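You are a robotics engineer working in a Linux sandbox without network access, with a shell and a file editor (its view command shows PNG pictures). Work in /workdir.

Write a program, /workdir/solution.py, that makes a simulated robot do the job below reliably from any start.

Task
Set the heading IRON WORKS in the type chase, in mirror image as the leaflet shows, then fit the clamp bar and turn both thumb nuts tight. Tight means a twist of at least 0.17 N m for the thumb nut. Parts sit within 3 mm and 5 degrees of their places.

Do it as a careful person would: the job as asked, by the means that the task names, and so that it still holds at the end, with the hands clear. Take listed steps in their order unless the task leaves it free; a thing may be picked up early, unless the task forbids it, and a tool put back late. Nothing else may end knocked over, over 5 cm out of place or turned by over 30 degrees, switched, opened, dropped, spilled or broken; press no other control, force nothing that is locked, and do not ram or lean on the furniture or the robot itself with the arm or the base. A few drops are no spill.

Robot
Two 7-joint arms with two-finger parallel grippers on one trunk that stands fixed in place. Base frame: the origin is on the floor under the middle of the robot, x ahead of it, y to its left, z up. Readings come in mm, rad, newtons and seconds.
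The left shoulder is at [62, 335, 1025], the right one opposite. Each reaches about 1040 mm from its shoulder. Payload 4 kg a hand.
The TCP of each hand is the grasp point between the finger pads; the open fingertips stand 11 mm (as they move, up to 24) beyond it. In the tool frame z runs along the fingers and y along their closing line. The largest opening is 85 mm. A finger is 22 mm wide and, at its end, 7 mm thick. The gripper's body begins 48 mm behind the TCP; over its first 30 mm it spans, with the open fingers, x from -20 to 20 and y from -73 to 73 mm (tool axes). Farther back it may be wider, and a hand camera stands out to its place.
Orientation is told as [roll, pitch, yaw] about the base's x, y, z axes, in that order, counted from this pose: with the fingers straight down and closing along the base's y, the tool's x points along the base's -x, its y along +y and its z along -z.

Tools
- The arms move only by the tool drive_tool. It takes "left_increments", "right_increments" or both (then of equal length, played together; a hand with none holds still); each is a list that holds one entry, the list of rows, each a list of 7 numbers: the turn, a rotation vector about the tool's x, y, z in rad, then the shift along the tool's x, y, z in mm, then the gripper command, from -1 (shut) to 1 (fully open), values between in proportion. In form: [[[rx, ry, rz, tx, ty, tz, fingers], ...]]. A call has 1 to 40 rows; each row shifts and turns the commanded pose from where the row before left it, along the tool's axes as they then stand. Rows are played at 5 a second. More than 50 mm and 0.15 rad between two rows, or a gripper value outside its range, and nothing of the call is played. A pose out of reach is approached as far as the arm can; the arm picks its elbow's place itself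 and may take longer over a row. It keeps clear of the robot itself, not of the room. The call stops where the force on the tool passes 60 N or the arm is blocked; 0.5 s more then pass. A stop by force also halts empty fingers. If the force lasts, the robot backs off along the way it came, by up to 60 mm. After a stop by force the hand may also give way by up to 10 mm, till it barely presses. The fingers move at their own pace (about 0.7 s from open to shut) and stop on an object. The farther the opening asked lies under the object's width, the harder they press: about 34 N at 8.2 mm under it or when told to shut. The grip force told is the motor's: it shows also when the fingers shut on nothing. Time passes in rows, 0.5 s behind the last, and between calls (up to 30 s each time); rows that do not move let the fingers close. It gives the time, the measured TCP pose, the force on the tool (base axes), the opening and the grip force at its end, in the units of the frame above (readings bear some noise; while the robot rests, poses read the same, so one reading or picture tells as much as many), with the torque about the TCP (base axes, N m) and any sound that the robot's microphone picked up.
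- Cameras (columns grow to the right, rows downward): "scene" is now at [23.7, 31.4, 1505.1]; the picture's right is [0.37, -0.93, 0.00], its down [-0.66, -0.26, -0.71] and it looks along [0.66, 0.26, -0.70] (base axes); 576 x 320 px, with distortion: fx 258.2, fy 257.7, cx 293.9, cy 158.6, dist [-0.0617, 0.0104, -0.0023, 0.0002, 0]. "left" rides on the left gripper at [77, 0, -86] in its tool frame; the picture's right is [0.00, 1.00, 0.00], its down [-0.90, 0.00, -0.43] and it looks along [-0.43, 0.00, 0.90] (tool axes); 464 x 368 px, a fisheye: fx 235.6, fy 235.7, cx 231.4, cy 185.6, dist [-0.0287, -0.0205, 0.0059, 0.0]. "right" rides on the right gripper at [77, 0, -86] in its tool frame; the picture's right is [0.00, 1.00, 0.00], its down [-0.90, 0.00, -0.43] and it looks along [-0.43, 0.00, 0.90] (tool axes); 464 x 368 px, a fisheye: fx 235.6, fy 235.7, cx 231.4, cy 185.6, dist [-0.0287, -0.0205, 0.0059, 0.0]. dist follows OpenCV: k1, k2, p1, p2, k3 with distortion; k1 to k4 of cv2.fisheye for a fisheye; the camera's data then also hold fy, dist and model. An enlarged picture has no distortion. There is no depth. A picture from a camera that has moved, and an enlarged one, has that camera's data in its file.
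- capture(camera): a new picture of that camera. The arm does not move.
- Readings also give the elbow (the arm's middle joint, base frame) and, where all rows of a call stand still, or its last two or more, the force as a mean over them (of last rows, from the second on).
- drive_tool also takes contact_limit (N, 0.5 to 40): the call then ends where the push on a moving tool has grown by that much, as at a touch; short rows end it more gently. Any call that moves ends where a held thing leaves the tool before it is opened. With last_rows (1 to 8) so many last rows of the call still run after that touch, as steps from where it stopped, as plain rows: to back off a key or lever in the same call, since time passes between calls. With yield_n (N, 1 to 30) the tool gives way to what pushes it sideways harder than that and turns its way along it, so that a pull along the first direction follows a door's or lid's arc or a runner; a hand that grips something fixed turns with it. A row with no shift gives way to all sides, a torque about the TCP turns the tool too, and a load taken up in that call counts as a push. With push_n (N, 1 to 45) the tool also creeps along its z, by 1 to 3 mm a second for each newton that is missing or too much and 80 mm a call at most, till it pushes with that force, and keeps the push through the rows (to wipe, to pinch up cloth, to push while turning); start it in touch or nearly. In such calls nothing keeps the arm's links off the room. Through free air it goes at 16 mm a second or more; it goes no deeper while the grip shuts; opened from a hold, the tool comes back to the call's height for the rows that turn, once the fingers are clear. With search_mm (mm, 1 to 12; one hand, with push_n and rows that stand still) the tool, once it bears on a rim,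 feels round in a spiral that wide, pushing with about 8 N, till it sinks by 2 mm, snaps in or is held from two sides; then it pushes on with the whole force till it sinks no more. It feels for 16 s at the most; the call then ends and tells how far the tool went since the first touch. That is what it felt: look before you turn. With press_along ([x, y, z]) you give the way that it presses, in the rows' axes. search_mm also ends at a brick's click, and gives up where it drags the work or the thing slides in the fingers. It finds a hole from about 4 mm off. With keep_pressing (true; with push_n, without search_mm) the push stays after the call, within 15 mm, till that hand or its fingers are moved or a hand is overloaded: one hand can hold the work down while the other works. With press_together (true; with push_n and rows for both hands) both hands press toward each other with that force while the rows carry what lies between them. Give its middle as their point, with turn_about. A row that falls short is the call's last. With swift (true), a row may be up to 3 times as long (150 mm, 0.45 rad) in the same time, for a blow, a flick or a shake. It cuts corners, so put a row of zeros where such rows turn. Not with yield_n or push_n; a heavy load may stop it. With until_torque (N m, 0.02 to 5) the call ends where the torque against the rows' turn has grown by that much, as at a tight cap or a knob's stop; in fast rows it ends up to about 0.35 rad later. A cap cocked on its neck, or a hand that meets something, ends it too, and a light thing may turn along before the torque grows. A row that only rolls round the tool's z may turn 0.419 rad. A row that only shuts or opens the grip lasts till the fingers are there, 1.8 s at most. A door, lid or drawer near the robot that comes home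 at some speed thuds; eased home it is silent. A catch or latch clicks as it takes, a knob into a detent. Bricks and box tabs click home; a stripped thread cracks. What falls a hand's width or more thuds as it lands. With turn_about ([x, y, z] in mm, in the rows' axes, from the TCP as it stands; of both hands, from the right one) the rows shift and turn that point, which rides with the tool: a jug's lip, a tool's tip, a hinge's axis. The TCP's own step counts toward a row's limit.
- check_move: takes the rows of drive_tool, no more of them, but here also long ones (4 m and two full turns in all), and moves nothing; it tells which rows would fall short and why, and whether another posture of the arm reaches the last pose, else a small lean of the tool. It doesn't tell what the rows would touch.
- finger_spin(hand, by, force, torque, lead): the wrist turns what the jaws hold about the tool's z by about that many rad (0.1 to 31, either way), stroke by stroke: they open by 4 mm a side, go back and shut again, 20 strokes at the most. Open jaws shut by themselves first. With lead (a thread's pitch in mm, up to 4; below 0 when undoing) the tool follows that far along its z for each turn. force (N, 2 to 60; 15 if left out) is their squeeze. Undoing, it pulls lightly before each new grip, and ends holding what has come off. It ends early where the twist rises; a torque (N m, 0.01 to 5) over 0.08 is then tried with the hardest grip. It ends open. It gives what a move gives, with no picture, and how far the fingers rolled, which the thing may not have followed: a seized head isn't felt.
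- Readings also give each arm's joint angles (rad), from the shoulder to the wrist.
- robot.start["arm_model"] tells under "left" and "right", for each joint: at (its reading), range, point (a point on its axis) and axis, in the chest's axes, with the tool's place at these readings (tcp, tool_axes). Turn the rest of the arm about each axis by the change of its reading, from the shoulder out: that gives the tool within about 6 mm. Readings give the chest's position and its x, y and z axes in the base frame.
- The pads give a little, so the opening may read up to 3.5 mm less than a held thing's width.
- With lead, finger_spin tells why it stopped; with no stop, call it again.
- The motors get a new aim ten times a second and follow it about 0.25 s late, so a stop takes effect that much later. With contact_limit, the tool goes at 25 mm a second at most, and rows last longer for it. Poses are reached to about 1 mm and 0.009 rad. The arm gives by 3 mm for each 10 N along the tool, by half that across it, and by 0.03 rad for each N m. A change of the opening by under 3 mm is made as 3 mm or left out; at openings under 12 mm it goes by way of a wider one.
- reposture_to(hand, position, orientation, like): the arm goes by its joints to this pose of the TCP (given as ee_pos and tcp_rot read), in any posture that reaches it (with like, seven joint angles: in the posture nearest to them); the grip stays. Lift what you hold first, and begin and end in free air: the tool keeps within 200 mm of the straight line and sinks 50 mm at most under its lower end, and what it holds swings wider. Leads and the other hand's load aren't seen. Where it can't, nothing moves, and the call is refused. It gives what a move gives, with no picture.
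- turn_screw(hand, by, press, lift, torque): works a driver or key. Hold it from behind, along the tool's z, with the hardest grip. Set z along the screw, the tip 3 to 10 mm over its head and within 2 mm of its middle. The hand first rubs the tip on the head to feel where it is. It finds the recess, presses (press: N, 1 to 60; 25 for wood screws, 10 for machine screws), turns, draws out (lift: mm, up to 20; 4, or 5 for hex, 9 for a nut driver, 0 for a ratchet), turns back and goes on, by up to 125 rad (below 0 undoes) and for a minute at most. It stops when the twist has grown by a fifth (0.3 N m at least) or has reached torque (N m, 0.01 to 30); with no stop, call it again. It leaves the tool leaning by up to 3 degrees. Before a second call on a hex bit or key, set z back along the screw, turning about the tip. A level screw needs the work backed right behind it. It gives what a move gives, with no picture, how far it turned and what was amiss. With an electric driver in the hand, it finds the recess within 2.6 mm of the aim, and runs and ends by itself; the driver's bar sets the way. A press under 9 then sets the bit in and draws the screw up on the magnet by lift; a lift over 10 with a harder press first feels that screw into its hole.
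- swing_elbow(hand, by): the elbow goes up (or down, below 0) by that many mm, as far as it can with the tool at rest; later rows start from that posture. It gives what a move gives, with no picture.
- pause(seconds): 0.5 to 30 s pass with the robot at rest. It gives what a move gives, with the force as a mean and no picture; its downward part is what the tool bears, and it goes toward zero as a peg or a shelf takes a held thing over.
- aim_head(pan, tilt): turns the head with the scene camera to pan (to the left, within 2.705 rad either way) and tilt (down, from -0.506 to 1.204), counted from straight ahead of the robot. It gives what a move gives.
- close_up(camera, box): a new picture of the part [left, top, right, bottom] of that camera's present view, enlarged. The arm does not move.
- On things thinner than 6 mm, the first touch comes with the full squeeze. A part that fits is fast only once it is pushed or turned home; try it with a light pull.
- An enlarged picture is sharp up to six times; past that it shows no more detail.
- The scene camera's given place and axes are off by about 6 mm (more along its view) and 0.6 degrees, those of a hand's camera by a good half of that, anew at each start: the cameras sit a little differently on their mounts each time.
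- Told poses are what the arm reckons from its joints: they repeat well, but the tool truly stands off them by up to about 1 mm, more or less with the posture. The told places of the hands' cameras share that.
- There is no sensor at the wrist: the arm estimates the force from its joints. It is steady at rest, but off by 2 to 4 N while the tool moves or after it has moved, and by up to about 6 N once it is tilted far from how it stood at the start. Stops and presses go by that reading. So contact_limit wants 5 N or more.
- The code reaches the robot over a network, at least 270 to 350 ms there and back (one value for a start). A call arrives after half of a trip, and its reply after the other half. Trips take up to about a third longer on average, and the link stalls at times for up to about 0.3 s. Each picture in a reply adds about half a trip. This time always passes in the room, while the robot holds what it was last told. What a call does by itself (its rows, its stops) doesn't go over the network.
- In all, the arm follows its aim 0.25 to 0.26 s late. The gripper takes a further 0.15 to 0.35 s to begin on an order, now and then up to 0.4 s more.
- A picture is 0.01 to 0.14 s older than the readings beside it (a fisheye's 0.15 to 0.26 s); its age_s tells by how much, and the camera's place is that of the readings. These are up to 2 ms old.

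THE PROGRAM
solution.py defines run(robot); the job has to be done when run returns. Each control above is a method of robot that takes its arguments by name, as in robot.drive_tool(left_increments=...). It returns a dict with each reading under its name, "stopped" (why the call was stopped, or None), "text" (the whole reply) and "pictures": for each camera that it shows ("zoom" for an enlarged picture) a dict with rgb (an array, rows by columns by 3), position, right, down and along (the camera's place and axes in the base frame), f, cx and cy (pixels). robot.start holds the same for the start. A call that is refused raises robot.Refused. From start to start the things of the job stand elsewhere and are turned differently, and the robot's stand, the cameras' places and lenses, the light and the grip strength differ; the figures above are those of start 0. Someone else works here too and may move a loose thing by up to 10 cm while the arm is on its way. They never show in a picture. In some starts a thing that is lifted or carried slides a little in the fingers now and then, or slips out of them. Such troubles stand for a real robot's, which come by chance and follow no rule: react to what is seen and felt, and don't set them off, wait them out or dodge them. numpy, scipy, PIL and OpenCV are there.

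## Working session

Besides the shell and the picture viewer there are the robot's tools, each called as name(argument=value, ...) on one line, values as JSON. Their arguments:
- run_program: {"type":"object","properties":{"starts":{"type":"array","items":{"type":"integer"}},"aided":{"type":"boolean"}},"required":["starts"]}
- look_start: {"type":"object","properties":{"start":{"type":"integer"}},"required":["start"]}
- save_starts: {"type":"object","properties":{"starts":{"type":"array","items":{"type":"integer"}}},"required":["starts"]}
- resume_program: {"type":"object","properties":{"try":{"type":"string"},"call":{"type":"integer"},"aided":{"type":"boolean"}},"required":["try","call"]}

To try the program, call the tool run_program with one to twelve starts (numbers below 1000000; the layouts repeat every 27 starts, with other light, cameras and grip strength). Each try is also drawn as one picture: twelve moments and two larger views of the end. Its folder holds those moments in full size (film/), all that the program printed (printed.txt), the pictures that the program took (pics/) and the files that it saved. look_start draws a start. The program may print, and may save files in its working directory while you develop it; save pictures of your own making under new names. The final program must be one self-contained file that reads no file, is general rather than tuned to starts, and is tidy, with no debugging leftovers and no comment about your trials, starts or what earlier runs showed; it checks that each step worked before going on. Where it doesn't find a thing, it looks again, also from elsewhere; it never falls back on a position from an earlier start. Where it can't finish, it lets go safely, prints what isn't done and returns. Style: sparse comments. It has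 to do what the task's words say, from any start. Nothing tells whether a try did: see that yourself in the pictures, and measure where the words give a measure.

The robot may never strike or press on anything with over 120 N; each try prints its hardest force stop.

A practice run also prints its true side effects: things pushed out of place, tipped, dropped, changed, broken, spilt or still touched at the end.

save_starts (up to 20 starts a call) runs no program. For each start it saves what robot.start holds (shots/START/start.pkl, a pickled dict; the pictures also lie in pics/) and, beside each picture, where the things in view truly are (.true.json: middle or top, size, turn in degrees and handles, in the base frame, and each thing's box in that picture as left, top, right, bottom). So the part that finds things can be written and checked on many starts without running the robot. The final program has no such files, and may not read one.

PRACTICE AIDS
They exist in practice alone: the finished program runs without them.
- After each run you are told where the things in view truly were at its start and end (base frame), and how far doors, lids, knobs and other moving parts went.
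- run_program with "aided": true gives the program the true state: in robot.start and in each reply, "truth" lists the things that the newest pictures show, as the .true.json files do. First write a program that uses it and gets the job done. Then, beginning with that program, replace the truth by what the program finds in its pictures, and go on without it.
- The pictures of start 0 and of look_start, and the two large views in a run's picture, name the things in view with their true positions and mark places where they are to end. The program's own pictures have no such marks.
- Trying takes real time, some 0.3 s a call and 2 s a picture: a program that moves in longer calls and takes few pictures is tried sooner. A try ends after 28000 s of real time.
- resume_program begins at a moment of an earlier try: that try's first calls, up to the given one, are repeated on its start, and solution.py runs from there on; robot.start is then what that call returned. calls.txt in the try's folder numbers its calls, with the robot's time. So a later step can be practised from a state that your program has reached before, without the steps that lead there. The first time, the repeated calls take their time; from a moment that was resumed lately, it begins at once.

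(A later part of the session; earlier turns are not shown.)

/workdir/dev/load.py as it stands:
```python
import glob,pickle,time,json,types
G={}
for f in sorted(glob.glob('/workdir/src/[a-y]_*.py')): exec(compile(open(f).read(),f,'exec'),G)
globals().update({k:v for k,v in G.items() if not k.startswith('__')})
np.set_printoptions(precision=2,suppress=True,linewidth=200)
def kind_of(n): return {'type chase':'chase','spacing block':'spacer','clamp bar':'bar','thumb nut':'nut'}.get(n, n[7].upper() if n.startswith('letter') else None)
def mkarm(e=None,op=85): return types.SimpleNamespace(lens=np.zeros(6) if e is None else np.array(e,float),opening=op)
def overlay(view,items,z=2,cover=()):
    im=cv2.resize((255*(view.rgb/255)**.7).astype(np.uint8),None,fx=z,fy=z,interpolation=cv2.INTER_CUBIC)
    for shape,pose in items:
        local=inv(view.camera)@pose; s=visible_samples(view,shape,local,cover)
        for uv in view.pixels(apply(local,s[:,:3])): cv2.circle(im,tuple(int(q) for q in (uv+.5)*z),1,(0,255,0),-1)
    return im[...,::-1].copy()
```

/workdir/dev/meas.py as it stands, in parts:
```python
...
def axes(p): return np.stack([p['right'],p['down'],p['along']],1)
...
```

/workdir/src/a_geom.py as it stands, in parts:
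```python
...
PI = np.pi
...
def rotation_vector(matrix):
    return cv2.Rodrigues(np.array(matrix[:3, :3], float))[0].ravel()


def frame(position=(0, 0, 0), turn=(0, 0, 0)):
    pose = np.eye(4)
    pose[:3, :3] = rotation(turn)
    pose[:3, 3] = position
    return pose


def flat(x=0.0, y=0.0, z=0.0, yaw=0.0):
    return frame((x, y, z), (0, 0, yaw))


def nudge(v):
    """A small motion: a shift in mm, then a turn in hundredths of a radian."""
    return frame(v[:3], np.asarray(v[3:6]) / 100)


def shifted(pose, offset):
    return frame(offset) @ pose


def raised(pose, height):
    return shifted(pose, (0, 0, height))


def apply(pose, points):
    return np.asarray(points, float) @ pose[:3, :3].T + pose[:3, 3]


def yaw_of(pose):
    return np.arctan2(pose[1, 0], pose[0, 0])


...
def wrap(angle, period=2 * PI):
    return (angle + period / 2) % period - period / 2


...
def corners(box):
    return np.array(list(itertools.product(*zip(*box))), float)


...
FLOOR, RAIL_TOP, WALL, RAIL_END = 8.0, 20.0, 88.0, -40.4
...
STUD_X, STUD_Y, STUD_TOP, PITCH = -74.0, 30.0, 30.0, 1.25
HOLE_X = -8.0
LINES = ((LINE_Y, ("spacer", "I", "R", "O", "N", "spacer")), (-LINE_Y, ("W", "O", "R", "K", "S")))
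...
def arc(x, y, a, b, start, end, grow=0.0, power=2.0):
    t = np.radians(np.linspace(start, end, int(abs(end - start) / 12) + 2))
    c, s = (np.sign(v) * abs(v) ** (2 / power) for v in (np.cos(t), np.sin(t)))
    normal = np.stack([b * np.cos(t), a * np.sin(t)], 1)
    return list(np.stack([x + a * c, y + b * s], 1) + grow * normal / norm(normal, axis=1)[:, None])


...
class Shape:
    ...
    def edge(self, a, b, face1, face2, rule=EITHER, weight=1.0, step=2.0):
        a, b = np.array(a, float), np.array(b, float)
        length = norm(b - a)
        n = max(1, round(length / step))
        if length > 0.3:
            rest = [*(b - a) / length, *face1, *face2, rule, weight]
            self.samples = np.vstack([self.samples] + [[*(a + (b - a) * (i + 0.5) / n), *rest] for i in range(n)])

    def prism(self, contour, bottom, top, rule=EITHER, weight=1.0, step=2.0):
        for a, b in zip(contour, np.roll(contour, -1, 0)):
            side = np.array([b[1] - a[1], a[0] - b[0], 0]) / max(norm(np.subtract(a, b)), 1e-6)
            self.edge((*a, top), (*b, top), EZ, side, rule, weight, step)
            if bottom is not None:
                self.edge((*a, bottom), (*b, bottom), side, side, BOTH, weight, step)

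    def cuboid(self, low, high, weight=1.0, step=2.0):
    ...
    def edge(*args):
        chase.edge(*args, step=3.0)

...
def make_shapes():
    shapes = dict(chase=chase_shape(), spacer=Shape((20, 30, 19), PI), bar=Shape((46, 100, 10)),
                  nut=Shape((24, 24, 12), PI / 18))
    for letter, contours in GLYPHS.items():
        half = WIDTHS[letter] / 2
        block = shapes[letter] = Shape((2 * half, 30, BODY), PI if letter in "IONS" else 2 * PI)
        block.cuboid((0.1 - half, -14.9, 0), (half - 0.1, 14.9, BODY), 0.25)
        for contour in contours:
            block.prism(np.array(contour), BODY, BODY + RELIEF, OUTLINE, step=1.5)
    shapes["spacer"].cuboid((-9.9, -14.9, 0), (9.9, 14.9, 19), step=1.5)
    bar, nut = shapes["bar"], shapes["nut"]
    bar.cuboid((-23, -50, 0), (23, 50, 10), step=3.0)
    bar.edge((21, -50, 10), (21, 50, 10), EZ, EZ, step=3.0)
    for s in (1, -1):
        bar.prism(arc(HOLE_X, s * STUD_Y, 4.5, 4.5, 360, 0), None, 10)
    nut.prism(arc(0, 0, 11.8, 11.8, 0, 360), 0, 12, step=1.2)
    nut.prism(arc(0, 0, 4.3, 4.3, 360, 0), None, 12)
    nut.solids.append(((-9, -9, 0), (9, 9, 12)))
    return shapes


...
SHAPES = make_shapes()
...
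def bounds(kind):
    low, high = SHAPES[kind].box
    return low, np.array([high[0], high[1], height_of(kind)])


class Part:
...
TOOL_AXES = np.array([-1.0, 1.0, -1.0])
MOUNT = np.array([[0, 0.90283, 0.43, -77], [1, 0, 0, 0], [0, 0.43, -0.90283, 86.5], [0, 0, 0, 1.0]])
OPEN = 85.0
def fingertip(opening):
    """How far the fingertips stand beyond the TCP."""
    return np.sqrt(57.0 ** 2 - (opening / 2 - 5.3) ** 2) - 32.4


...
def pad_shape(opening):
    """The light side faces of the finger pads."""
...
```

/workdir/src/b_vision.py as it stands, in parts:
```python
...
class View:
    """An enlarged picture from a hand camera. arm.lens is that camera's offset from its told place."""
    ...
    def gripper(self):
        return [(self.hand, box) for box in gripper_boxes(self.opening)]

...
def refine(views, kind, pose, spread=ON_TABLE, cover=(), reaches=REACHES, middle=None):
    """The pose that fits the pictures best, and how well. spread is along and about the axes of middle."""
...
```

```bash
cd /workdir; python - <<'EOF'
s=open('src/a_geom.py').read()
s=s.replace("bar.edge((21, -50, 10), (21, 50, 10)","bar.edge((20, -50, 10), (20, 50, 10)").replace("bar.cuboid((-23, -50, 0), (23, 50, 10)","bar.cuboid((-23, -49.8, 0), (23, 49.8, 10)")
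s=s.replace("nut.prism(arc(0, 0, 11.8, 11.8, 0, 360)","nut.prism(arc(0, 0, 11.6, 11.6, 0, 360)").replace("cuboid((-9.9, -14.9, 0), (9.9, 14.9, 19)","cuboid((-9.7, -14.8, 0), (9.7, 14.8, 19)")
open('src/a_geom.py','w').write(s)
EOF
cat > src/c_arm.py <<'EOF'
# ---------------------------------------------------------------- the arms

SHOULDERS = dict(left=np.array([62.0, 335, 1025]), right=np.array([62.0, -335, 1025]))
UPPER_ARM, FOREARM, WRIST, STRETCH = 421.0, 314.0, 309.5, 722.0


class Trouble(Exception):
    pass


def split(pose):
    """A hand's pose as its heading and its lean about its own level axes."""
    yaw = np.arctan2(pose[1, 0] - pose[0, 1], pose[0, 0] + pose[1, 1])
    return yaw, rotation_vector(flat(yaw=-yaw) @ pose)


def joined(position, yaw, lean=(0, 0, 0)):
    return flat(*position, yaw) @ frame(turn=lean)


class Arm:
    """One arm. Its poses are those of the hand frame, as the hand's camera tells them."""

    def __init__(self, robot, side):
        self.robot, self.side, self.shoulder = robot, side, SHOULDERS[side]
        self.optics = robot.start["pictures"][side]
        self.lens, self.offset = np.zeros(6), np.zeros(3)
        self.read(robot.start)
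        self.aim, self.gap = self.pose, min(self.opening, OPEN)

    def read(self, reply):
        self.reply = reply
        roll, pitch, yaw = reply[self.side + "_tcp_rot"]
        self.told = (flat(*reply[self.side + "_ee_pos"], yaw) @ frame(turn=(0, pitch, 0)) @ frame(turn=(roll, 0, 0)))
        self.opening = reply[self.side + "_opening"]
        self.squeeze = reply[self.side + "_finger_force"]
        self.force = np.array(reply[self.side + "_ft_force"])
        self.roll = reply[self.side + "_joint angles"][6]
        return reply["stopped"]

    @property
    def pose(self):
        return shifted(self.told, self.offset)

    def wrist(self, pose):
        return apply(pose, (0, 0, WRIST)) - self.shoulder

    def bearing(self, point):
        return np.arctan2(point[1] - self.shoulder[1], point[0] - self.shoulder[0])

    def twist(self, pose):
        """About how far the last joint stands from the middle of its range."""
        return wrap(split(pose)[0] - self.bearing(pose[:3, 3]) + PI)

    def slack(self, pose):
        """Positive where the arm reaches a pose with some room in every joint."""
        wrist = self.wrist(pose)
        distance = norm(wrist)
        cosine = (FOREARM ** 2 + distance ** 2 - UPPER_ARM ** 2) / (2 * FOREARM * distance)
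        dip = np.arccos(np.clip(cosine, -1, 1)) - np.arcsin(wrist[2] / distance)
        bend = np.arctan2(pose[2, 2], -pose[:2, 2] @ wrist[:2] / norm(wrist[:2])) - dip
        return min(STRETCH - distance, 100 * (bend - 0.35), 100 * (PI - 0.45 - abs(self.twist(pose))))

    def drawn_in(self, pose):
        wrist = self.wrist(pose)
        level = np.sqrt((STRETCH + 5) ** 2 - wrist[2] ** 2)
        return shifted(pose, -wrist * [1, 1, 0] * max(0, 1 - level / norm(wrist[:2])))

    def rows(self, targets, step, turn):
        """The drive rows through the targets, turning the way that the last joint has room for."""
        rows, pose = [], self.aim
        sign = -1 if self.side == "left" else 1
        twist = sign * self.roll + wrap(self.twist(pose) - sign * self.roll)
        for target in targets:
            (yaw, lean), (_, end_lean) = split(pose), split(target)
            start, way = pose[:3, 3], target[:3, 3] - pose[:3, 3]
            swing = self.twist(target) - twist + self.bearing(target[:3, 3]) - self.bearing(start)
            twist = self.twist(target)
            n = int(max(norm(way) / step, (abs(swing) + norm(end_lean - lean)) / turn)) + 1
            for t in np.arange(1, n + 1) / n:
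                there = joined(start + t * way, yaw + t * swing, lean + t * (end_lean - lean))
                there = self.drawn_in(there) if t < 1 else there
                change, pose = inv(pose) @ there, there
                rows.append([*rotation_vector(change) * TOOL_AXES, *change[:3, 3] * TOOL_AXES])
        return rows

    def play(self, tool, rows, **options):
        rows = [[float(v) for v in (*row, 2 * self.gap / OPEN - 1)] for row in rows]
        return tool(**{self.side + "_increments": [rows]}, **options)

    def can_reach(self, *targets):
        return "every row is in reach" in self.play(self.robot.check_move, self.rows(targets, 120, 0.6)[:40])["text"]

    def drive(self, *targets, step=36.0, turn=0.14, settle=2, **options):
        """Returns why the arm stopped short, or None."""
        rows = self.rows(targets, step, turn) + [[0] * 6] * settle
        for i in range(0, len(rows), 40):
            stopped = self.read(self.play(self.robot.drive_tool, rows[i:i + 40], **options))
            if stopped:
                self.aim = self.pose
                return stopped
        self.aim = targets[-1] if targets else self.aim

    def move(self, *targets, **options):
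        """A move through free air, which has to arrive."""
        stopped = self.drive(*targets, **options)
        miss = inv(self.aim) @ self.pose
        self.aim = self.pose
        if stopped or norm(miss[:3, 3]) > 6 or norm(rotation_vector(miss)) > 0.06:
            raise Trouble(f"the {self.side} arm did not get where it was sent ({stopped or 'out of reach'})")

    def fingers(self, gap):
        self.gap = float(np.clip(gap, 0, OPEN))
        self.drive(settle=1)

    def look(self, points):
        """An enlarged picture that shows these points."""
        q = apply(inv(self.pose @ MOUNT), points)
        radius = norm(q[:, :2], axis=1) + 1e-6
        angle = np.minimum(np.arctan2(radius, q[:, 2]), 0.8)
        angle *= np.polyval([*self.optics["dist"][::-1], 1], angle ** 2)
        uv = q[:, :2] * (angle / radius * self.optics["f"])[:, None] + [self.optics["cx"], self.optics["cy"]]
        box = np.clip([uv.min(0), uv.max(0) + 1], 0, np.array(self.optics["rgb"].shape[1::-1]) - 1)
        view = View(self.robot.close_up(camera=self.side, box=[int(v) for v in box.ravel()])["pictures"]["zoom"], self)
        offset = view.hand[:3, 3] - self.told[:3, 3]
        self.aim, self.offset = shifted(self.aim, offset - self.offset), offset
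        return view

    def look_round(self, point, angle):
        """An enlarged picture that spans this angle to each side of a point."""
        camera = self.pose @ MOUNT
        reach = np.tan(angle) * norm(point - camera[:3, 3])
        return self.look([point + s * reach * camera[:3, k] for k in (0, 1) for s in (1, -1)])

    def viewpoint(self, point, distance, twist=0.0, lean=0.0):
        """A pose with the camera aimed at a point, leaning toward the shoulder as far as the reach needs."""
        bearing = self.bearing(point)
        upright = flat(yaw=bearing + PI + twist)
        upright[:3, 3] = -apply(upright @ MOUNT, (0, 0, distance))
        poses = [frame(point, a * np.array([np.sin(bearing), -np.cos(bearing), 0])) @ upright
                 for a in np.arange(lean, 1.0, 0.03)]
        return next((p for p in poses if norm(self.wrist(p)) < STRETCH - 15), self.drawn_in(poses[-1]))


EOF
cat > dev/build.py <<'EOF'
import glob,sys
extra=sys.argv[1:]
s=''.join(open(f).read() for f in sorted(glob.glob('/workdir/src/[a-y]_*.py'))).rstrip()+'\n'
for f in extra: s+='\n\n'+open(f).read()
open('/workdir/solution.py','w').write(s)
compile(s,'solution.py','exec'); print(len(s.splitlines()),'lines')
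EOF
cat > dev/x1.py <<'EOF'
import pickle
np.set_printoptions(precision=2, suppress=True, linewidth=200)
LOG=[]
def kind_of(n): return {'type chase':'chase','spacing block':'spacer','clamp bar':'bar','thumb nut':'nut'}.get(n, n[7].upper() if n.startswith('letter') else None)
class Spy:
    def __init__(s,r): s.r=r; s.start=r.start; s.Refused=r.Refused; s.truth=None; s.tag=''
    def __getattr__(s,n):
        def f(**k):
            r=getattr(s.r,n)(**k)
            if n=='close_up':
                s.truth=r.get('truth'); LOG.append(dict(tag=s.tag,pic=r['pictures']['zoom'],truth=s.truth,opening=s.arm.opening))
            return r
        return f
def tp(t): return flat(*t['centre'][:2],740,np.radians(t['yaw']))
def run(robot):
    try: run2(Spy(robot))
    finally: pickle.dump(LOG,open('log.pkl','wb'))
def run2(robot):
    L,R=Arm(robot,'left'),Arm(robot,'right'); robot.arm=L
    def say(t,s=None): print(t,'|',s,'pos',L.pose[:3,3],'F',L.force,'op',L.opening,L.squeeze,'q7',L.roll,round(L.twist(L.pose),2),'t',L.reply['clock'])
    R.move(flat(380,-420,1060,-1.2))
    V=[]; T={}
    for y in (620,420,220,20,-180):
        p=np.array([690.,y,740]); L.move(L.viewpoint(p,400,0,0.44)); robot.tag='survey'; V.append(L.look_round(p,0.53)); say('survey')
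        for t in robot.truth:
            if kind_of(t['name']): T[(t['name'],round(t['centre'][0]),round(t['centre'][1]))]=t
    parts=[Part(kind_of(t['name']),tp(t)) for t in T.values()]
    chase=[p for p in parts if p.kind=='chase'][0]
    C=[]; F=[]
    for tw,d in ((2.1,230),(0,290),(-2.1,230)):
        p=apply(chase.pose,(0,0,15)); L.gap=85 if tw else 40; L.move(L.viewpoint(p,d,tw)); robot.tag='chase'; C.append(L.look(apply(chase.pose,corners(bounds('chase'))*1.1))); say('cal')
        if tw>=0: robot.tag='fing'; F.append(L.look(apply(L.pose,corners(((-11,-L.opening/2-12,-28),(11,L.opening/2+12,28))))))
    P0=chase.pose
    x,q,sd=fit([(v,chase.shape,lambda x,v=v:inv(v.told@nudge(x[:6]))@P0@nudge([*x[6:9],0,0,x[9]]),v.gripper()) for v in C]+
       [(v,pad_shape(v.opening),lambda x:inv(MOUNT@nudge(x[:6])),[]) for v in F],[4,4,4,.6,.6,.6,5,5,5,5],(5,4,3,2.5,2,1.5,1,1,.7,.6,.6))
    print('cal',x,q,sd); L.lens=x[:6]; chase.pose=P0@nudge([*x[6:9],0,0,x[9]]); Z=chase.pose[2,3]
    for p in parts: p.pose[2,3]=Z
    todo=[]
    for y,line in LINES:
        x=WALL
        for k in line: w=SHAPES[k].size[0]; todo.append((k,flat(x-w/2,y,FLOOR),x==WALL)); x-=w
    todo+=[('bar',flat(STUD_X-HOLE_X,0,FLOOR),0)]+[('nut',flat(STUD_X,s*STUD_Y,FLOOR+10),0) for s in (1,-1)]
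    placed=[]
    for k,place,first in todo:
        size=SHAPES[k].size
        if k=='bar': grips=[flat(0,3,6+fingertip(46),t) for t in (PI/2,-PI/2)]; width=46
        elif k=='nut': grips=[flat(0,0,3+fingertip(24),L.bearing(chase.pose[:3,3])+PI-yaw_of(chase.pose))]; width=24
        else: grips=[flat(-max(0,12.5-size[0]/2)*(not first),0,13.5+fingertip(30),t) for t in (0,PI)]; width=30
        opts=[(min(L.slack(raised(p.pose@flat(yaw=s)@g,40)),L.slack(raised(chase.pose@place@g,30))),p,s,g) for p in parts if p.kind==k for s in np.arange(0,6.2,p.shape.period) for g in grips]
        sl,p,s,g=max(opts,key=lambda o:o[0]); print('=====',k,round(sl)); parts.remove(p); p.pose=p.pose@flat(yaw=s)
        if sl<0:
            print('skip'); continue
        L.gap=width+12; L.move(L.drawn_in(raised(p.pose@g,55)))
        robot.tag='pick '+k; v=L.look_round(apply(p.pose,(0,0,15)),0.42); P,q=refine([v],k,p.pose); print('pick fit',(inv(p.pose)@P)[:3,3],round(q,2))
        L.move(raised(P@g,25),settle=0); st=L.drive(P@g,contact_limit=8); L.fingers(width-10); say('grip',st)
        g2=inv(P)@L.pose
        st=L.drive(raised(L.aim,40),raised(chase.pose@place@g,32 if k!='nut' else 22)); L.aim=L.pose; say('carry',st)
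        robot.tag='place '+k; v=L.look_round(apply(L.pose,(-10,0,-55)),0.62)
        H0=L.pose@inv(g2); H,q=refine([v],k,H0,(4,.5,2,1,10,1),middle=L.pose@flat(z=-20))
        cover=[(H,bounds(k))]+[(chase.pose@pl,bounds(kk)) for kk,pl in placed]
        Cn,qc=refine([v],'chase',chase.pose,cover=cover); print('held',(inv(H0)@H)[:3,3],rotation_vector(inv(H0)@H)*100,round(q,2),'chase',(inv(chase.pose)@Cn)[:3,3],round(qc,2)); chase.pose=Cn
        g3=inv(H)@L.pose
        def at(dx,dz): return chase.pose@flat(dx,0,dz)@place@g3
        if k=='bar':
            L.move(at(0,25)); st=L.drive(at(0,15.5),contact_limit=8); say('down',st); L.fingers(52); say('rel')
            L.move(raised(L.aim,30))
        elif k=='nut':
            L.move(at(0,16)); st=L.drive(at(0,5),contact_limit=6,step=2); say('down',st); print('height',(inv(chase.pose@place)@L.pose@inv(g3))[:3,3]); 
            for i in range(4):
                r=robot.finger_spin(hand='left',by=31 if i else 6,force=20,torque=0.25,lead=PITCH); L.read(r); L.aim=L.pose; say('spin',r['stopped']); print([kk for kk in r if not kk.startswith(('left','right'))],r['text'][:330],'height',(inv(chase.pose@place)@L.pose@inv(g3))[:3,3])
                if r['stopped']: break
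            L.gap=L.opening; L.move(raised(L.aim,40))
        else:
            L.move(at(-2,24)); st=L.drive(at(-2,14),at(-2,-0.5),contact_limit=10); say('down',st); print('height',(inv(chase.pose@place)@L.pose@inv(g3))[:3,3])
            st=L.drive(at(0.6,0)); say('slide',st); L.fingers(34); say('rel'); L.move(raised(L.aim,40))
        placed.append((k,place))
        robot.tag='check '+k; v=L.look_round(apply(chase.pose@place,(0,0,15)),0.55)
        cover=[(chase.pose@pl,bounds(kk)) for kk,pl in placed]
        Cn,qc=refine([v],'chase',chase.pose,cover=cover); B,q=refine([v],k,Cn@place,(3,3,3,1,1,5),cover=cover[:-1]+[(Cn,b) for b in chase.shape.solids])
        print('check',(inv(Cn@place)@B)[:3,3],round(q,2),'chase',(inv(chase.pose)@Cn)[:3,3],round(qc,2)); chase.pose=Cn
    L.move(raised(L.aim,100))
EOF
python dev/build.py dev/x1.py
```

```text
802 lines
```

run_program(starts=[21], aided=true)

```text
start 21: the program ran to its end; ended at 489 s after 151 calls; force stops 0; side effects: none; picture: runs/010_start21/film.png
truly, at the start (base frame, mm): type chase middle [707.0, 264.0, 755.0], turned -81.0 degrees; spacing block middle [533.0, 324.0, 749.0], turned 57.0 degrees; letter i block middle [603.0, 330.0, 752.0], turned -28.0 degrees; letter r block middle [570.0, 233.0, 752.0], turned 66.0 degrees; letter o block middle [543.0, 86.0, 752.0], turned -167.0 degrees; letter n block middle [815.0, 193.0, 752.0], turned 156.0 degrees; spacing block middle [730.0, 412.0, 749.0], turned 152.0 degrees; letter w block middle [655.0, -128.0, 752.0], turned 139.0 degrees; letter o block middle [767.0, 492.0, 752.0], turned -85.0 degrees; letter r block middle [574.0, 499.0, 752.0], turned -180.0 degrees; letter k block middle [564.0, -56.0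, 752.0], turned 35.0 degrees; letter s block middle [573.0, 429.0, 752.0], turned -5.0 degrees; clamp bar middle [717.0, 57.0, 745.0], turned 118.0 degrees; thumb nut middle [611.0, 78.0, 746.0], turned 127.0 degrees; thumb nut middle [791.0, 129.0, 746.0], turned 91.0 degrees; letter e block middle [690.0, 560.0, 752.0], turned -90.0 degrees
truly, at the end (base frame, mm): type chase middle [707.0, 264.0, 755.0], turned -81.0 degrees; spacing block middle [742.0, 192.0, 759.0], turned -81.0 degrees; letter i block middle [740.0, 208.0, 762.0], turned -80.0 degrees; letter r block middle [734.0, 244.0, 761.0], turned 99.0 degrees; letter o block middle [557.0, 99.0, 752.0], turned -159.0 degrees; letter n block middle [815.0, 193.0, 752.0], turned 156.0 degrees; spacing block middle [725.0, 295.0, 759.0], turned 100.0 degrees; letter w block middle [655.0, -128.0, 752.0], turned 139.0 degrees; letter o block middle [767.0, 492.0, 752.0], turned -85.0 degrees; letter r block middle [688.0, 245.0, 762.0], turned -80.0 degrees; letter k block middle [684.0, 268.0, 762.0], turned -80.0 degrees; letter s block middle [616.0, 336.0, 752.0], turned 38.0 degrees; clamp bar middle [696.0, 329.0, 755.0], turned -80.0 degrees; thumb nut middle [725.0, 342.0, 766.0], turned 100.0 degrees; thumb nut middle [791.0, 129.0, 746.0], turned 91.0 degrees; letter e block middle [690.0, 560.0, 752.0], turned -90.0 degrees
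p 23.7 34.6 q7 0.255 -0.11 t 281.9
height [0.28 0.39 8.13]
spin | None pos [725.18 342.43 796.74] F [-0.6 -0.8  1.2] op 35.2 0.0 q7 -0.058 0.17 t 313.9
['stopped', 'text', 'clock', 'chest position', 'chest axes', 'head pan, tilt', 'fingers rolled', 'strokes', 'truth', 'pictures'] clock: 313.9
left_ee_pos: [724.7, 341.4, 796.3]
left_tcp_rot: [-0.003, -0.005, -2.962]
left_ft_force: [-0.6, -0.8, 1.2]
left_mean force: [-0.43, -0.69, 0.94]
left_ft_torque: [0.15, -0.03, -0.02]
left_opening: 35.2
left_finger_force: 0.0
left_joint angles: [0.066, 1.093, 0.237, 0.855, -0.22, 1.218, -0.058]
left_elbow: [434.1, 311 height [-0.24 -2.91  7.34]
spin | None pos [724.98 342.33 794.24] F [-1.6 -2.3  1.8] op 35.2 0.0 q7 2.756 -2.97 t 376.4
['stopped', 'text', 'clock', 'chest position', 'chest axes', 'head pan, tilt', 'fingers rolled', 'strokes', 'truth', 'pictures'] clock: 376.4
left_ee_pos: [724.5, 341.3, 793.8]
left_tcp_rot: [0.002, -0.007, 0.18]
left_ft_force: [-1.6, -2.3, 1.8]
left_mean force: [-1.42, -2.31, 1.85]
left_ft_torque: [0.41, -0.29, 0.03]
left_opening: 35.2
left_finger_force: 0.0
left_joint angles: [-0.187, 1.136, -0.494, 0.862, 0.478, 1.227, 2.756]
left_elbow: [432.0, 407.1, height [0.18 3.21 4.84]
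spin | None pos [725.78 342.73 791.24] F [-1.2 -2.3  0.9] op 35.2 0.0 q7 2.751 -2.98 t 448.7
['stopped', 'text', 'clock', 'chest position', 'chest axes', 'head pan, tilt', 'fingers rolled', 'strokes', 'truth', 'pictures'] clock: 448.7
left_ee_pos: [725.3, 341.7, 790.8]
left_tcp_rot: [-0.014, -0.005, 0.176]
left_ft_force: [-1.2, -2.3, 0.9]
left_mean force: [-1.41, -2.3, 0.89]
left_ft_torque: [0.45, -0.13, 0.05]
left_opening: 35.2
left_finger_force: 0.0
left_joint angles: [-0.209, 1.15, -0.543, 0.86, 0.511, 1.229, 2.751]
left_elbow: [432.8, 416.2,  height [0.44 4.01 1.84]
spin | the twist at the wrist rose to the torque asked for pos [725.38 342.53 790.74] F [ 0.8 -2.1  0.5] op 35.2 0.2 q7 0.127 -0.1 t 484.2
['stopped', 'text', 'clock', 'chest position', 'chest axes', 'head pan, tilt', 'fingers rolled', 'strokes', 'truth', 'pictures'] clock: 484.2
left_ee_pos: [724.9, 341.5, 790.3]
left_tcp_rot: [0.007, -0.002, 3.051]
left_ft_force: [0.8, -2.1, 0.5]
left_mean force: [0.95, -2.07, 0.49]
left_ft_torque: [0.37, 0.04, 0.06]
left_opening: 35.2
left_finger_force: 0.2
left_joint angles: [-0.012, 1.094, 0.028, 0.86, -0.033, 1.189, 0.127]
left_elbow: [433.9, 340.0, 12 height [-0.81 -2.51  1.33]
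check [-0.41 -0.16 -0.8 ] 0.64 chase [-0.21  0.36 -0.16] 0.75
===== nut -41
skip
```

```bash
cd /workdir; grep -v '^left_\|^\[' runs/010_start21/printed.txt | cut -c1-190 | head -120
```

```text
survey | None pos [ 662.55  607.84 1028.76] F [-1.7 -1.2  1.3] op 85.1 0.0 q7 0.072 -0.0 t 9.1
survey | None pos [ 659.43  416.07 1028.9 ] F [-1.9 -0.5  1.5] op 85.1 0.0 q7 0.024 0.0 t 12.1
survey | None pos [ 660.33  225.39 1029.41] F [-0.2  1.   0.1] op 85.1 0.1 q7 -0.023 -0.0 t 15.1
survey | None pos [ 662.95   34.18 1027.86] F [-0.7 -1.1  1. ] op 85.1 0.0 q7 -0.061 0.0 t 18.0
survey | None pos [ 658.72 -154.46 1028.28] F [-0.2 -1.3  0.3] op 85.1 0.1 q7 -0.056 0.0 t 20.9
cal | None pos [699.44 283.64 877.02] F [-0.2 -4.   0.9] op 85.1 0.1 q7 -1.906 2.07 t 27.4
cal | None pos [743.49 260.18 933.  ] F [-0.9 -0.2  0.8] op 40.3 0.0 q7 -0.005 0.0 t 33.0
cal | None pos [694.19 246.97 875.85] F [-0.5 -2.1 -0.1] op 85.1 0.0 q7 1.901 -2.07 t 38.4
cal [ 0.18  0.24  1.7  -0.04  0.17 -0.69 -0.16  1.01  0.53  0.85] 0.7906762482377852 [0.09 0.06 0.09 0.04 0.04 0.1  0.03 0.02 0.12 0.11]
===== spacer 19
pick fit [ 1.46  0.16 -0.31] 0.91
grip | None pos [533.82 325.44 778.01] F [ 0.9 -0.4  3.5] op 30.1 37.7 q7 1.775 -2.13 t 48.7
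carry | None pos [742.92 191.14 817.51] F [-0.9 -1.3  1.9] op 30.1 36.9 q7 -1.784 1.95 t 55.9
held [-0.01 -0.25 -2.48] [-0.7   3.71  0.58] 0.89 chase [-0.11  0.04 -0.15] 0.84
down | stopped in row 3 (left hand): the force on the tool changed by as much as was asked; the commanded pose now lies on the row's line, as far along as the tool got pos [742.78 194.71 797
height [-2.13  0.6   8.9 ]
slide | None pos [743.08 193.31 788.32] F [-3.3  0.1  1.9] op 30.1 37.1 q7 -1.737 1.94 t 61.6
rel | None pos [743.48 192.11 788.32] F [-2.1 -0.4  1.2] op 33.9 0.1 q7 -1.738 1.94 t 63.0
check [-3.15  0.16  2.64] 0.69 chase [ 0.2  -0.15 -0.07] 0.86
===== I 27
pick fit [ 0.86  0.93 -0.06] 0.79
grip | None pos [598.15 333.09 778.39] F [-0.5 -2.3  4. ] op 30.1 37.5 q7 0.468 -0.47 t 75.1
carry | None pos [738.55 213.69 817.79] F [-1.6 -0.3  0.2] op 30.1 37.2 q7 1.164 -1.23 t 78.2
held [ 0.32 -0.27 -0.92] [ 0.02 -4.44 -0.09] 0.82 chase [-0.3   0.52  0.17] 0.72
down | None pos [739.88 215.18 788.83] F [-3.6 -1.5  6.5] op 30.1 37.0 q7 1.145 -1.23 t 82.5
height [-2.22  0.79  1.28]
slide | None pos [739.88 214.58 789.13] F [-5.3 -0.2  7.2] op 30.1 37.4 q7 1.141 -1.23 t 83.9
rel | None pos [739.88 214.48 789.13] F [-2.3 -1.7  2.7] op 33.9 0.0 q7 1.145 -1.23 t 86.1
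check [1.58 0.07 0.23] 0.4 chase [0.09 0.02 0.04] 0.74
===== R 30
pick fit [ 0.41 -0.3  -0.06] 0.62
grip | None pos [570.26 232.25 778.36] F [-1.5 -1.2  3.1] op 30.1 38.2 q7 1.539 -1.8 t 96.1
carry | None pos [737.86 227.35 817.36] F [-1.6 -2.4  1.9] op 30.1 37.2 q7 -1.712 1.9 t 103.2
held [-0.34 -0.29 -1.31] [-0.05  4.3  -0.22] 0.8 chase [ 0.11 -0.26  0.06] 0.83
down | stopped in row 2 (left hand): the force on the tool changed by as much as was asked; the commanded pose now lies on the row's line, as far along as the tool got pos [737.31 228.58 808
height [-1.48  0.5  21.16]
slide | None pos [738.21 230.88 802.33] F [-6.8  4.1 21.3] op 30.1 38.1 q7 -1.663 1.9 t 108.2
rel | None pos [738.11 231.18 802.63] F [-0.5 -2.3  1.3] op 33.6 0.2 q7 -1.663 1.9 t 110.8
check [-2.67  0.4   2.2 ] 0.32 chase [-0.14 -0.22 -0.3 ] 0.84
===== O 38
pick fit [-0.55 -0.43 -0.11] 0.66
grip | None pos [542.77  86.55 777.41] F [-1.2 -1.   4.2] op 30.1 37.3 q7 -0.557 0.71 t 122.2
carry | stopped in row 5 (left hand): the held thing left the tool; the commanded pose is now the measured one pos [590.57 128.65 816.91] F [-0.9 -1.3  1.7] op 19.5 0.0 q7 -0.791 0.99 t 124.
held [ 0.4   0.34 -0.32] [-0.17  0.38  0.02] 0.25 chase [-0.59 -1.48  0.05] 0.47
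down | stopped in row 3 (left hand): the force on the tool changed by as much as was asked; the commanded pose now lies on the row's line, as far along as the tool got pos [731.58 251.17 796
height [-2.11  0.52 10.56]
slide | None pos [732.88 250.87 796.17] F [-5.2  0.6 16.7] op 20.5 2.6 q7 -1.656 1.88 t 131.1
rel | None pos [733.18 250.47 795.37] F [-0.9 -0.7  2.1] op 33.9 0.1 q7 -1.656 1.88 t 132.9
check [-2.01 -0.05  5.2 ] 0.19 chase [0.71 1.44 0.29] 0.63
===== N -51
skip
===== spacer 44
pick fit [ 1.29  1.58 -0.28] 0.83
grip | None pos [729.59 414.33 778.12] F [ 0.1 -1.   2.3] op 30.1 37.0 q7 0.646 -0.61 t 145.3
carry | None pos [724.99 301.43 818.32] F [-2.  -0.1  1.2] op 30.1 37.3 q7 1.321 -1.35 t 148.4
held [-1.26  0.4  -3.06] [ 0.2  -3.59  0.25] 0.83 chase [-0.01  0.51  0.04] 0.89
down | None pos [725.46 300.43 789.34] F [-0.5 -1.2  1.7] op 30.1 37.6 q7 1.306 -1.35 t 152.6
height [-1.64  0.35 -0.28]
slide | None pos [725.96 298.13 789.24] F [-0.6 -0.8  1.7] op 30.1 37.0 q7 1.302 -1.35 t 154.0
rel | None pos [725.86 298.13 789.14] F [-0.2 -0.6  1.7] op 33.9 0.1 q7 1.302 -1.35 t 155.4
check [2.98 0.15 3.23] 0.69 chase [-0.47 -0.16 -0.24] 0.9
===== W -37
skip
===== O -7
skip
===== R 54
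pick fit [-1.26 -0.81 -0.06] 0.57
grip | None pos [576.02 499.57 777.25] F [ 0.2 -2.2  2.5] op 30.1 37.2 q7 0.501 -0.33 t 166.5
carry | None pos [686.32 247.37 818.65] F [-0.5 -0.8  1.4] op 30.1 37.5 q7 -1.529 1.87 t 170.8
held [-0.25  0.21 -0.63] [ 0.35  4.04 -0.52] 0.79 chase [ 0.27 -0.12  0.14] 0.76
down | None pos [687.8  250.57 787.83] F [-1.5 -0.5  7.2] op 30.1 37.8 q7 -1.492 1.88 t 174.9
height [-2.32  0.2   1.95]
slide | None pos [687.9  249.27 787.83] F [-2.5  0.7  6.9] op 30.1 37.5 q7 -1.499 1.88 t 176.4
rel | None pos [687.9  249.07 787.93] F [-1.6 -1.   2.8] op 33.6 0.1 q7 -1.499 1.88 t 178.5
check [ 1.76  0.15 -2.69] 0.8 chase [ 0.1  -0.25 -0.11] 0.8
===== K 75
pick fit [ 0.43  0.42 -0.07] 0.58
grip | None pos [563.24 -54.99 778.11] F [-0.1 -0.3  4.4] op 30.1 37.3 q7 1.71 -1.86 t 194.5
carry | None pos [683.24 269.91 817.51] F [-1.  -1.7  1.1] op 30.1 37.8 q7 -1.484 1.84 t 202.4
held [ 0.44  0.81 -0.41] [ 0.25  1.25 -0.34] 0.73 chase [ 0.12 -0.1  -0.07] 0.74
down | None pos [684.09 271.8  787.4 ] F [-2.4 -1.1  6.3] op 30.1 37.6 q7 -1.47 1.85 t 206.6
height [-1.91  0.21  1.01]
slide | None pos [684.39 270.8  787.1 ] F [-3.4  0.4  4.3] op 30.1 37.8 q7 -1.477 1.85 t 208.1
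rel | None pos [684.39 269.7  786.3 ] F [-1.4 -1.1  1.2] op 33.9 0.0 q7 -1.477 1.85 t 209.8
check [ 1.35  0.28 -1.78] 0.69 chase [-0.14  0.31  0.08] 0.75
===== S 50
pick fit [-1.55 -0.99 -0.09] 0.78
grip | None pos [577.81 429.8  777.89] F [-0.6 -0.5  2.7] op 30.1 37.0 q7 0.456 -0.26 t 221.7
carry | stopped in row 12 (left hand): the held thing left the tool; the commanded pose is now the measured one pos [656.31 326.7  818.19] F [-2.1 -1.8  0. ] op 19.5 0.1 q7 -0.946 1.31 t 225
held [-0.79 -0.03  1.42] [-0.02 -5.06 -0.05] 0.1 chase [ 0.31 -0.05 -0.07] 0.69
down | None pos [680.24 292.87 784.33] F [ 0.8 -1.1  4.3] op 19.5 0.0 q7 -1.464 1.81 t 229.9
height [-2.37  0.01 -0.12]
slide | None pos [680.34 290.57 785.23] F [-0.8 -0.9  0.8] op 19.8 0.1 q7 -1.47 1.81 t 231.3
rel | None pos [680.44 290.47 785.43] F [-0.8 -1.2  0.9] op 33.9 0.0 q7 -1.47 1.81 t 233.0
check [-0.78 -0.03  2.16] 0.16 chase [-0.35 -0.11  0.26] 0.72
===== bar 6
pick fit [ 0.82 -1.02 -0.33] 0.92
grip | None pos [713.93  57.1  765.17] F [ 0.2 -2.2  1.5] op 46.1 39.6 q7 2.22 -2.26 t 248.3
carry | None pos [700.13 330.9  805.47] F [-2.2 -3.3  0.3] op 46.1 39.2 q7 0.035 0.17 t 254.2
held [ 0.55  0.32 -0.04] [-0.46  0.65 -1.06] 0.78 chase [ 0.11 -0.02 -0.19] 0.69
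down | None pos [700.11 330.12 790.63] F [ 0.2 -2.1  4.3] op 46.1 39.2 q7 0.038 0.18 t 257.8
rel | None pos [700.21 329.72 789.43] F [-1.  -1.5  6. ] op 52.5 1.1 q7 0.035 0.18 t 259.6
check [-0.58  1.02  2.51] 0.86 chase [-0.18  0.23 -0.28] 0.75
===== nut 51
pick fit [ 0.58 -0.49 -0.13] 0.68
grip | None pos [611.2   77.89 767.78] F [ 0.2 -1.3  2.5] op 24.0 35.7 q7 1.969 -2.13 t 272.2
carry | None pos [724.1  342.99 806.28] F [ 0.  -2.8  0.9] op 23.7 34.7 q7 0.271 -0.12 t 277.5
held [-1.84 -2.34 -3.89] [-0.1  -0.06 -0.02] 0.92 chase [ 0.1  -0.38 -0.  ] 0.75
down | None pos [728.38 341.53 797.54] F [-0.6 -1.7  6.5] op 23.7 34.6 q7 0.255 -0.11 t 281.9
height [0.28 0.39 8.13]
spin | None pos [725.18 342.43 796.74] F [-0.6 -0.8  1.2] op 35.2 0.0 q7 -0.058 0.17 t 313.9
spin | None pos [724.98 342.33 794.24] F [-1.6 -2.3  1.8] op 35.2 0.0 q7 2.756 -2.97 t 376.4
spin | None pos [725.78 342.73 791.24] F [-1.2 -2.3  0.9] op 35.2 0.0 q7 2.751 -2.98 t 448.7
spin | the twist at the wrist rose to the torque asked for pos [725.38 342.53 790.74] F [ 0.8 -2.1  0.5] op 35.2 0.2 q7 0.127 -0.1 t 484.2
check [-0.41 -0.16 -0.8 ] 0.64 chase [-0.21  0.36 -0.16] 0.75
===== nut -41
skip
```

View /workdir/runs/010_start21/film.png

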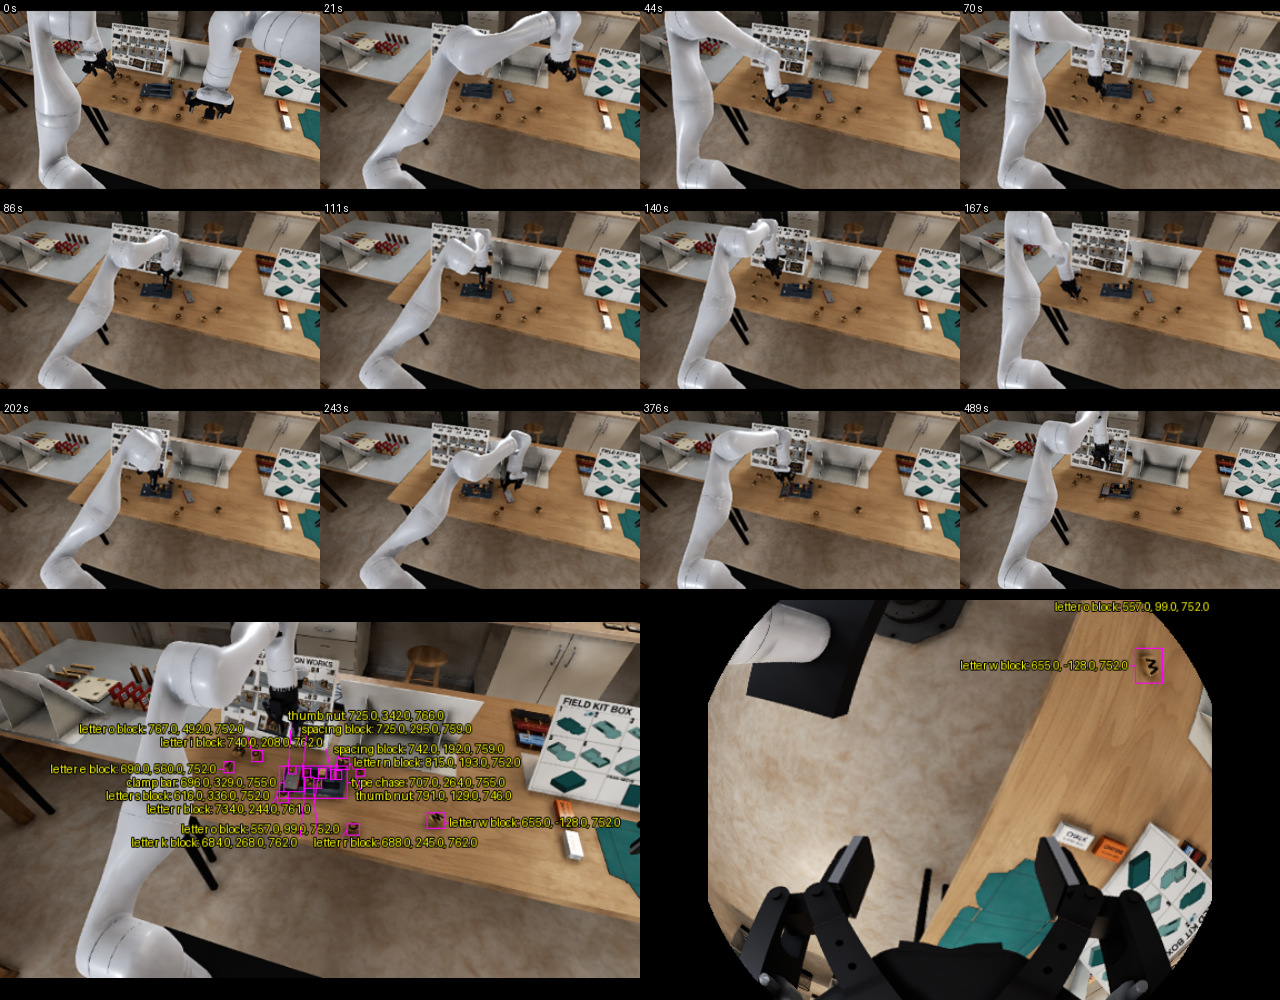

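```bash
cd /workdir; grep -i "rolled\|strokes" runs/010_start21/calls.txt | cut -c1-400 | head; tail -12 runs/010_start21/calls.txt | cut -c1-250; cat > /tmp/q.py <<'EOF'
import sys; sys.path.insert(0,'dev')
from load import *
L=pickle.load(open('runs/010_start21/log.pkl','rb'))
print([(i,e['tag']) for i,e in enumerate(L)])
ims=[e['pic']['rgb'] for e in L if e['tag'] in ('place spacer','place I','place R','place bar','place nut','check nut','check K','check bar')]
ims=[(255*(i/255.)**.7).astype(np.uint8)[...,::-1] for i in ims]
ims=[cv2.resize(i,(464,464)) for i in ims]
ims=[ims[i] for i in (0,1,2,6,8,9)]
cv2.imwrite('v.png',np.vstack([np.hstack(ims[:3]),np.hstack(ims[3:6])]))
EOF
python /tmp/q.py
```

```text
140 272.2 s drive_tool
141 277.5 s drive_tool
142 277.8 s close_up
143 279.4 s drive_tool
144 281.9 s drive_tool
145 313.9 s finger_spin
146 376.4 s finger_spin
147 448.7 s finger_spin
148 484.2 s finger_spin
149 485.9 s drive_tool
150 486.3 s close_up
151 488.4 s drive_tool
[(0, 'survey'), (1, 'survey'), (2, 'survey'), (3, 'survey'), (4, 'survey'), (5, 'chase'), (6, 'fing'), (7, 'chase'), (8, 'fing'), (9, 'chase'), (10, 'pick spacer'), (11, 'place spacer'), (12, 'check spacer'), (13, 'pick I'), (14, 'place I'), (15, 'check I'), (16, 'pick R'), (17, 'place R'), (18, 'check R'), (19, 'pick O'), (20, 'place O'), (21, 'check O'), (22, 'pick spacer'), (23, 'place spacer'), (24, 'check spacer'), (25, 'pick R'), (26, 'place R'), (27, 'check R'), (28, 'pick K'), (29, 'place K'), (30, 'check K'), (31, 'pick S'), (32, 'place S'), (33, 'check S'), (34, 'pick bar'), (35, 'place bar'), (36, 'check bar'), (37, 'pick nut'), (38, 'place nut'), (39, 'check nut')]
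```

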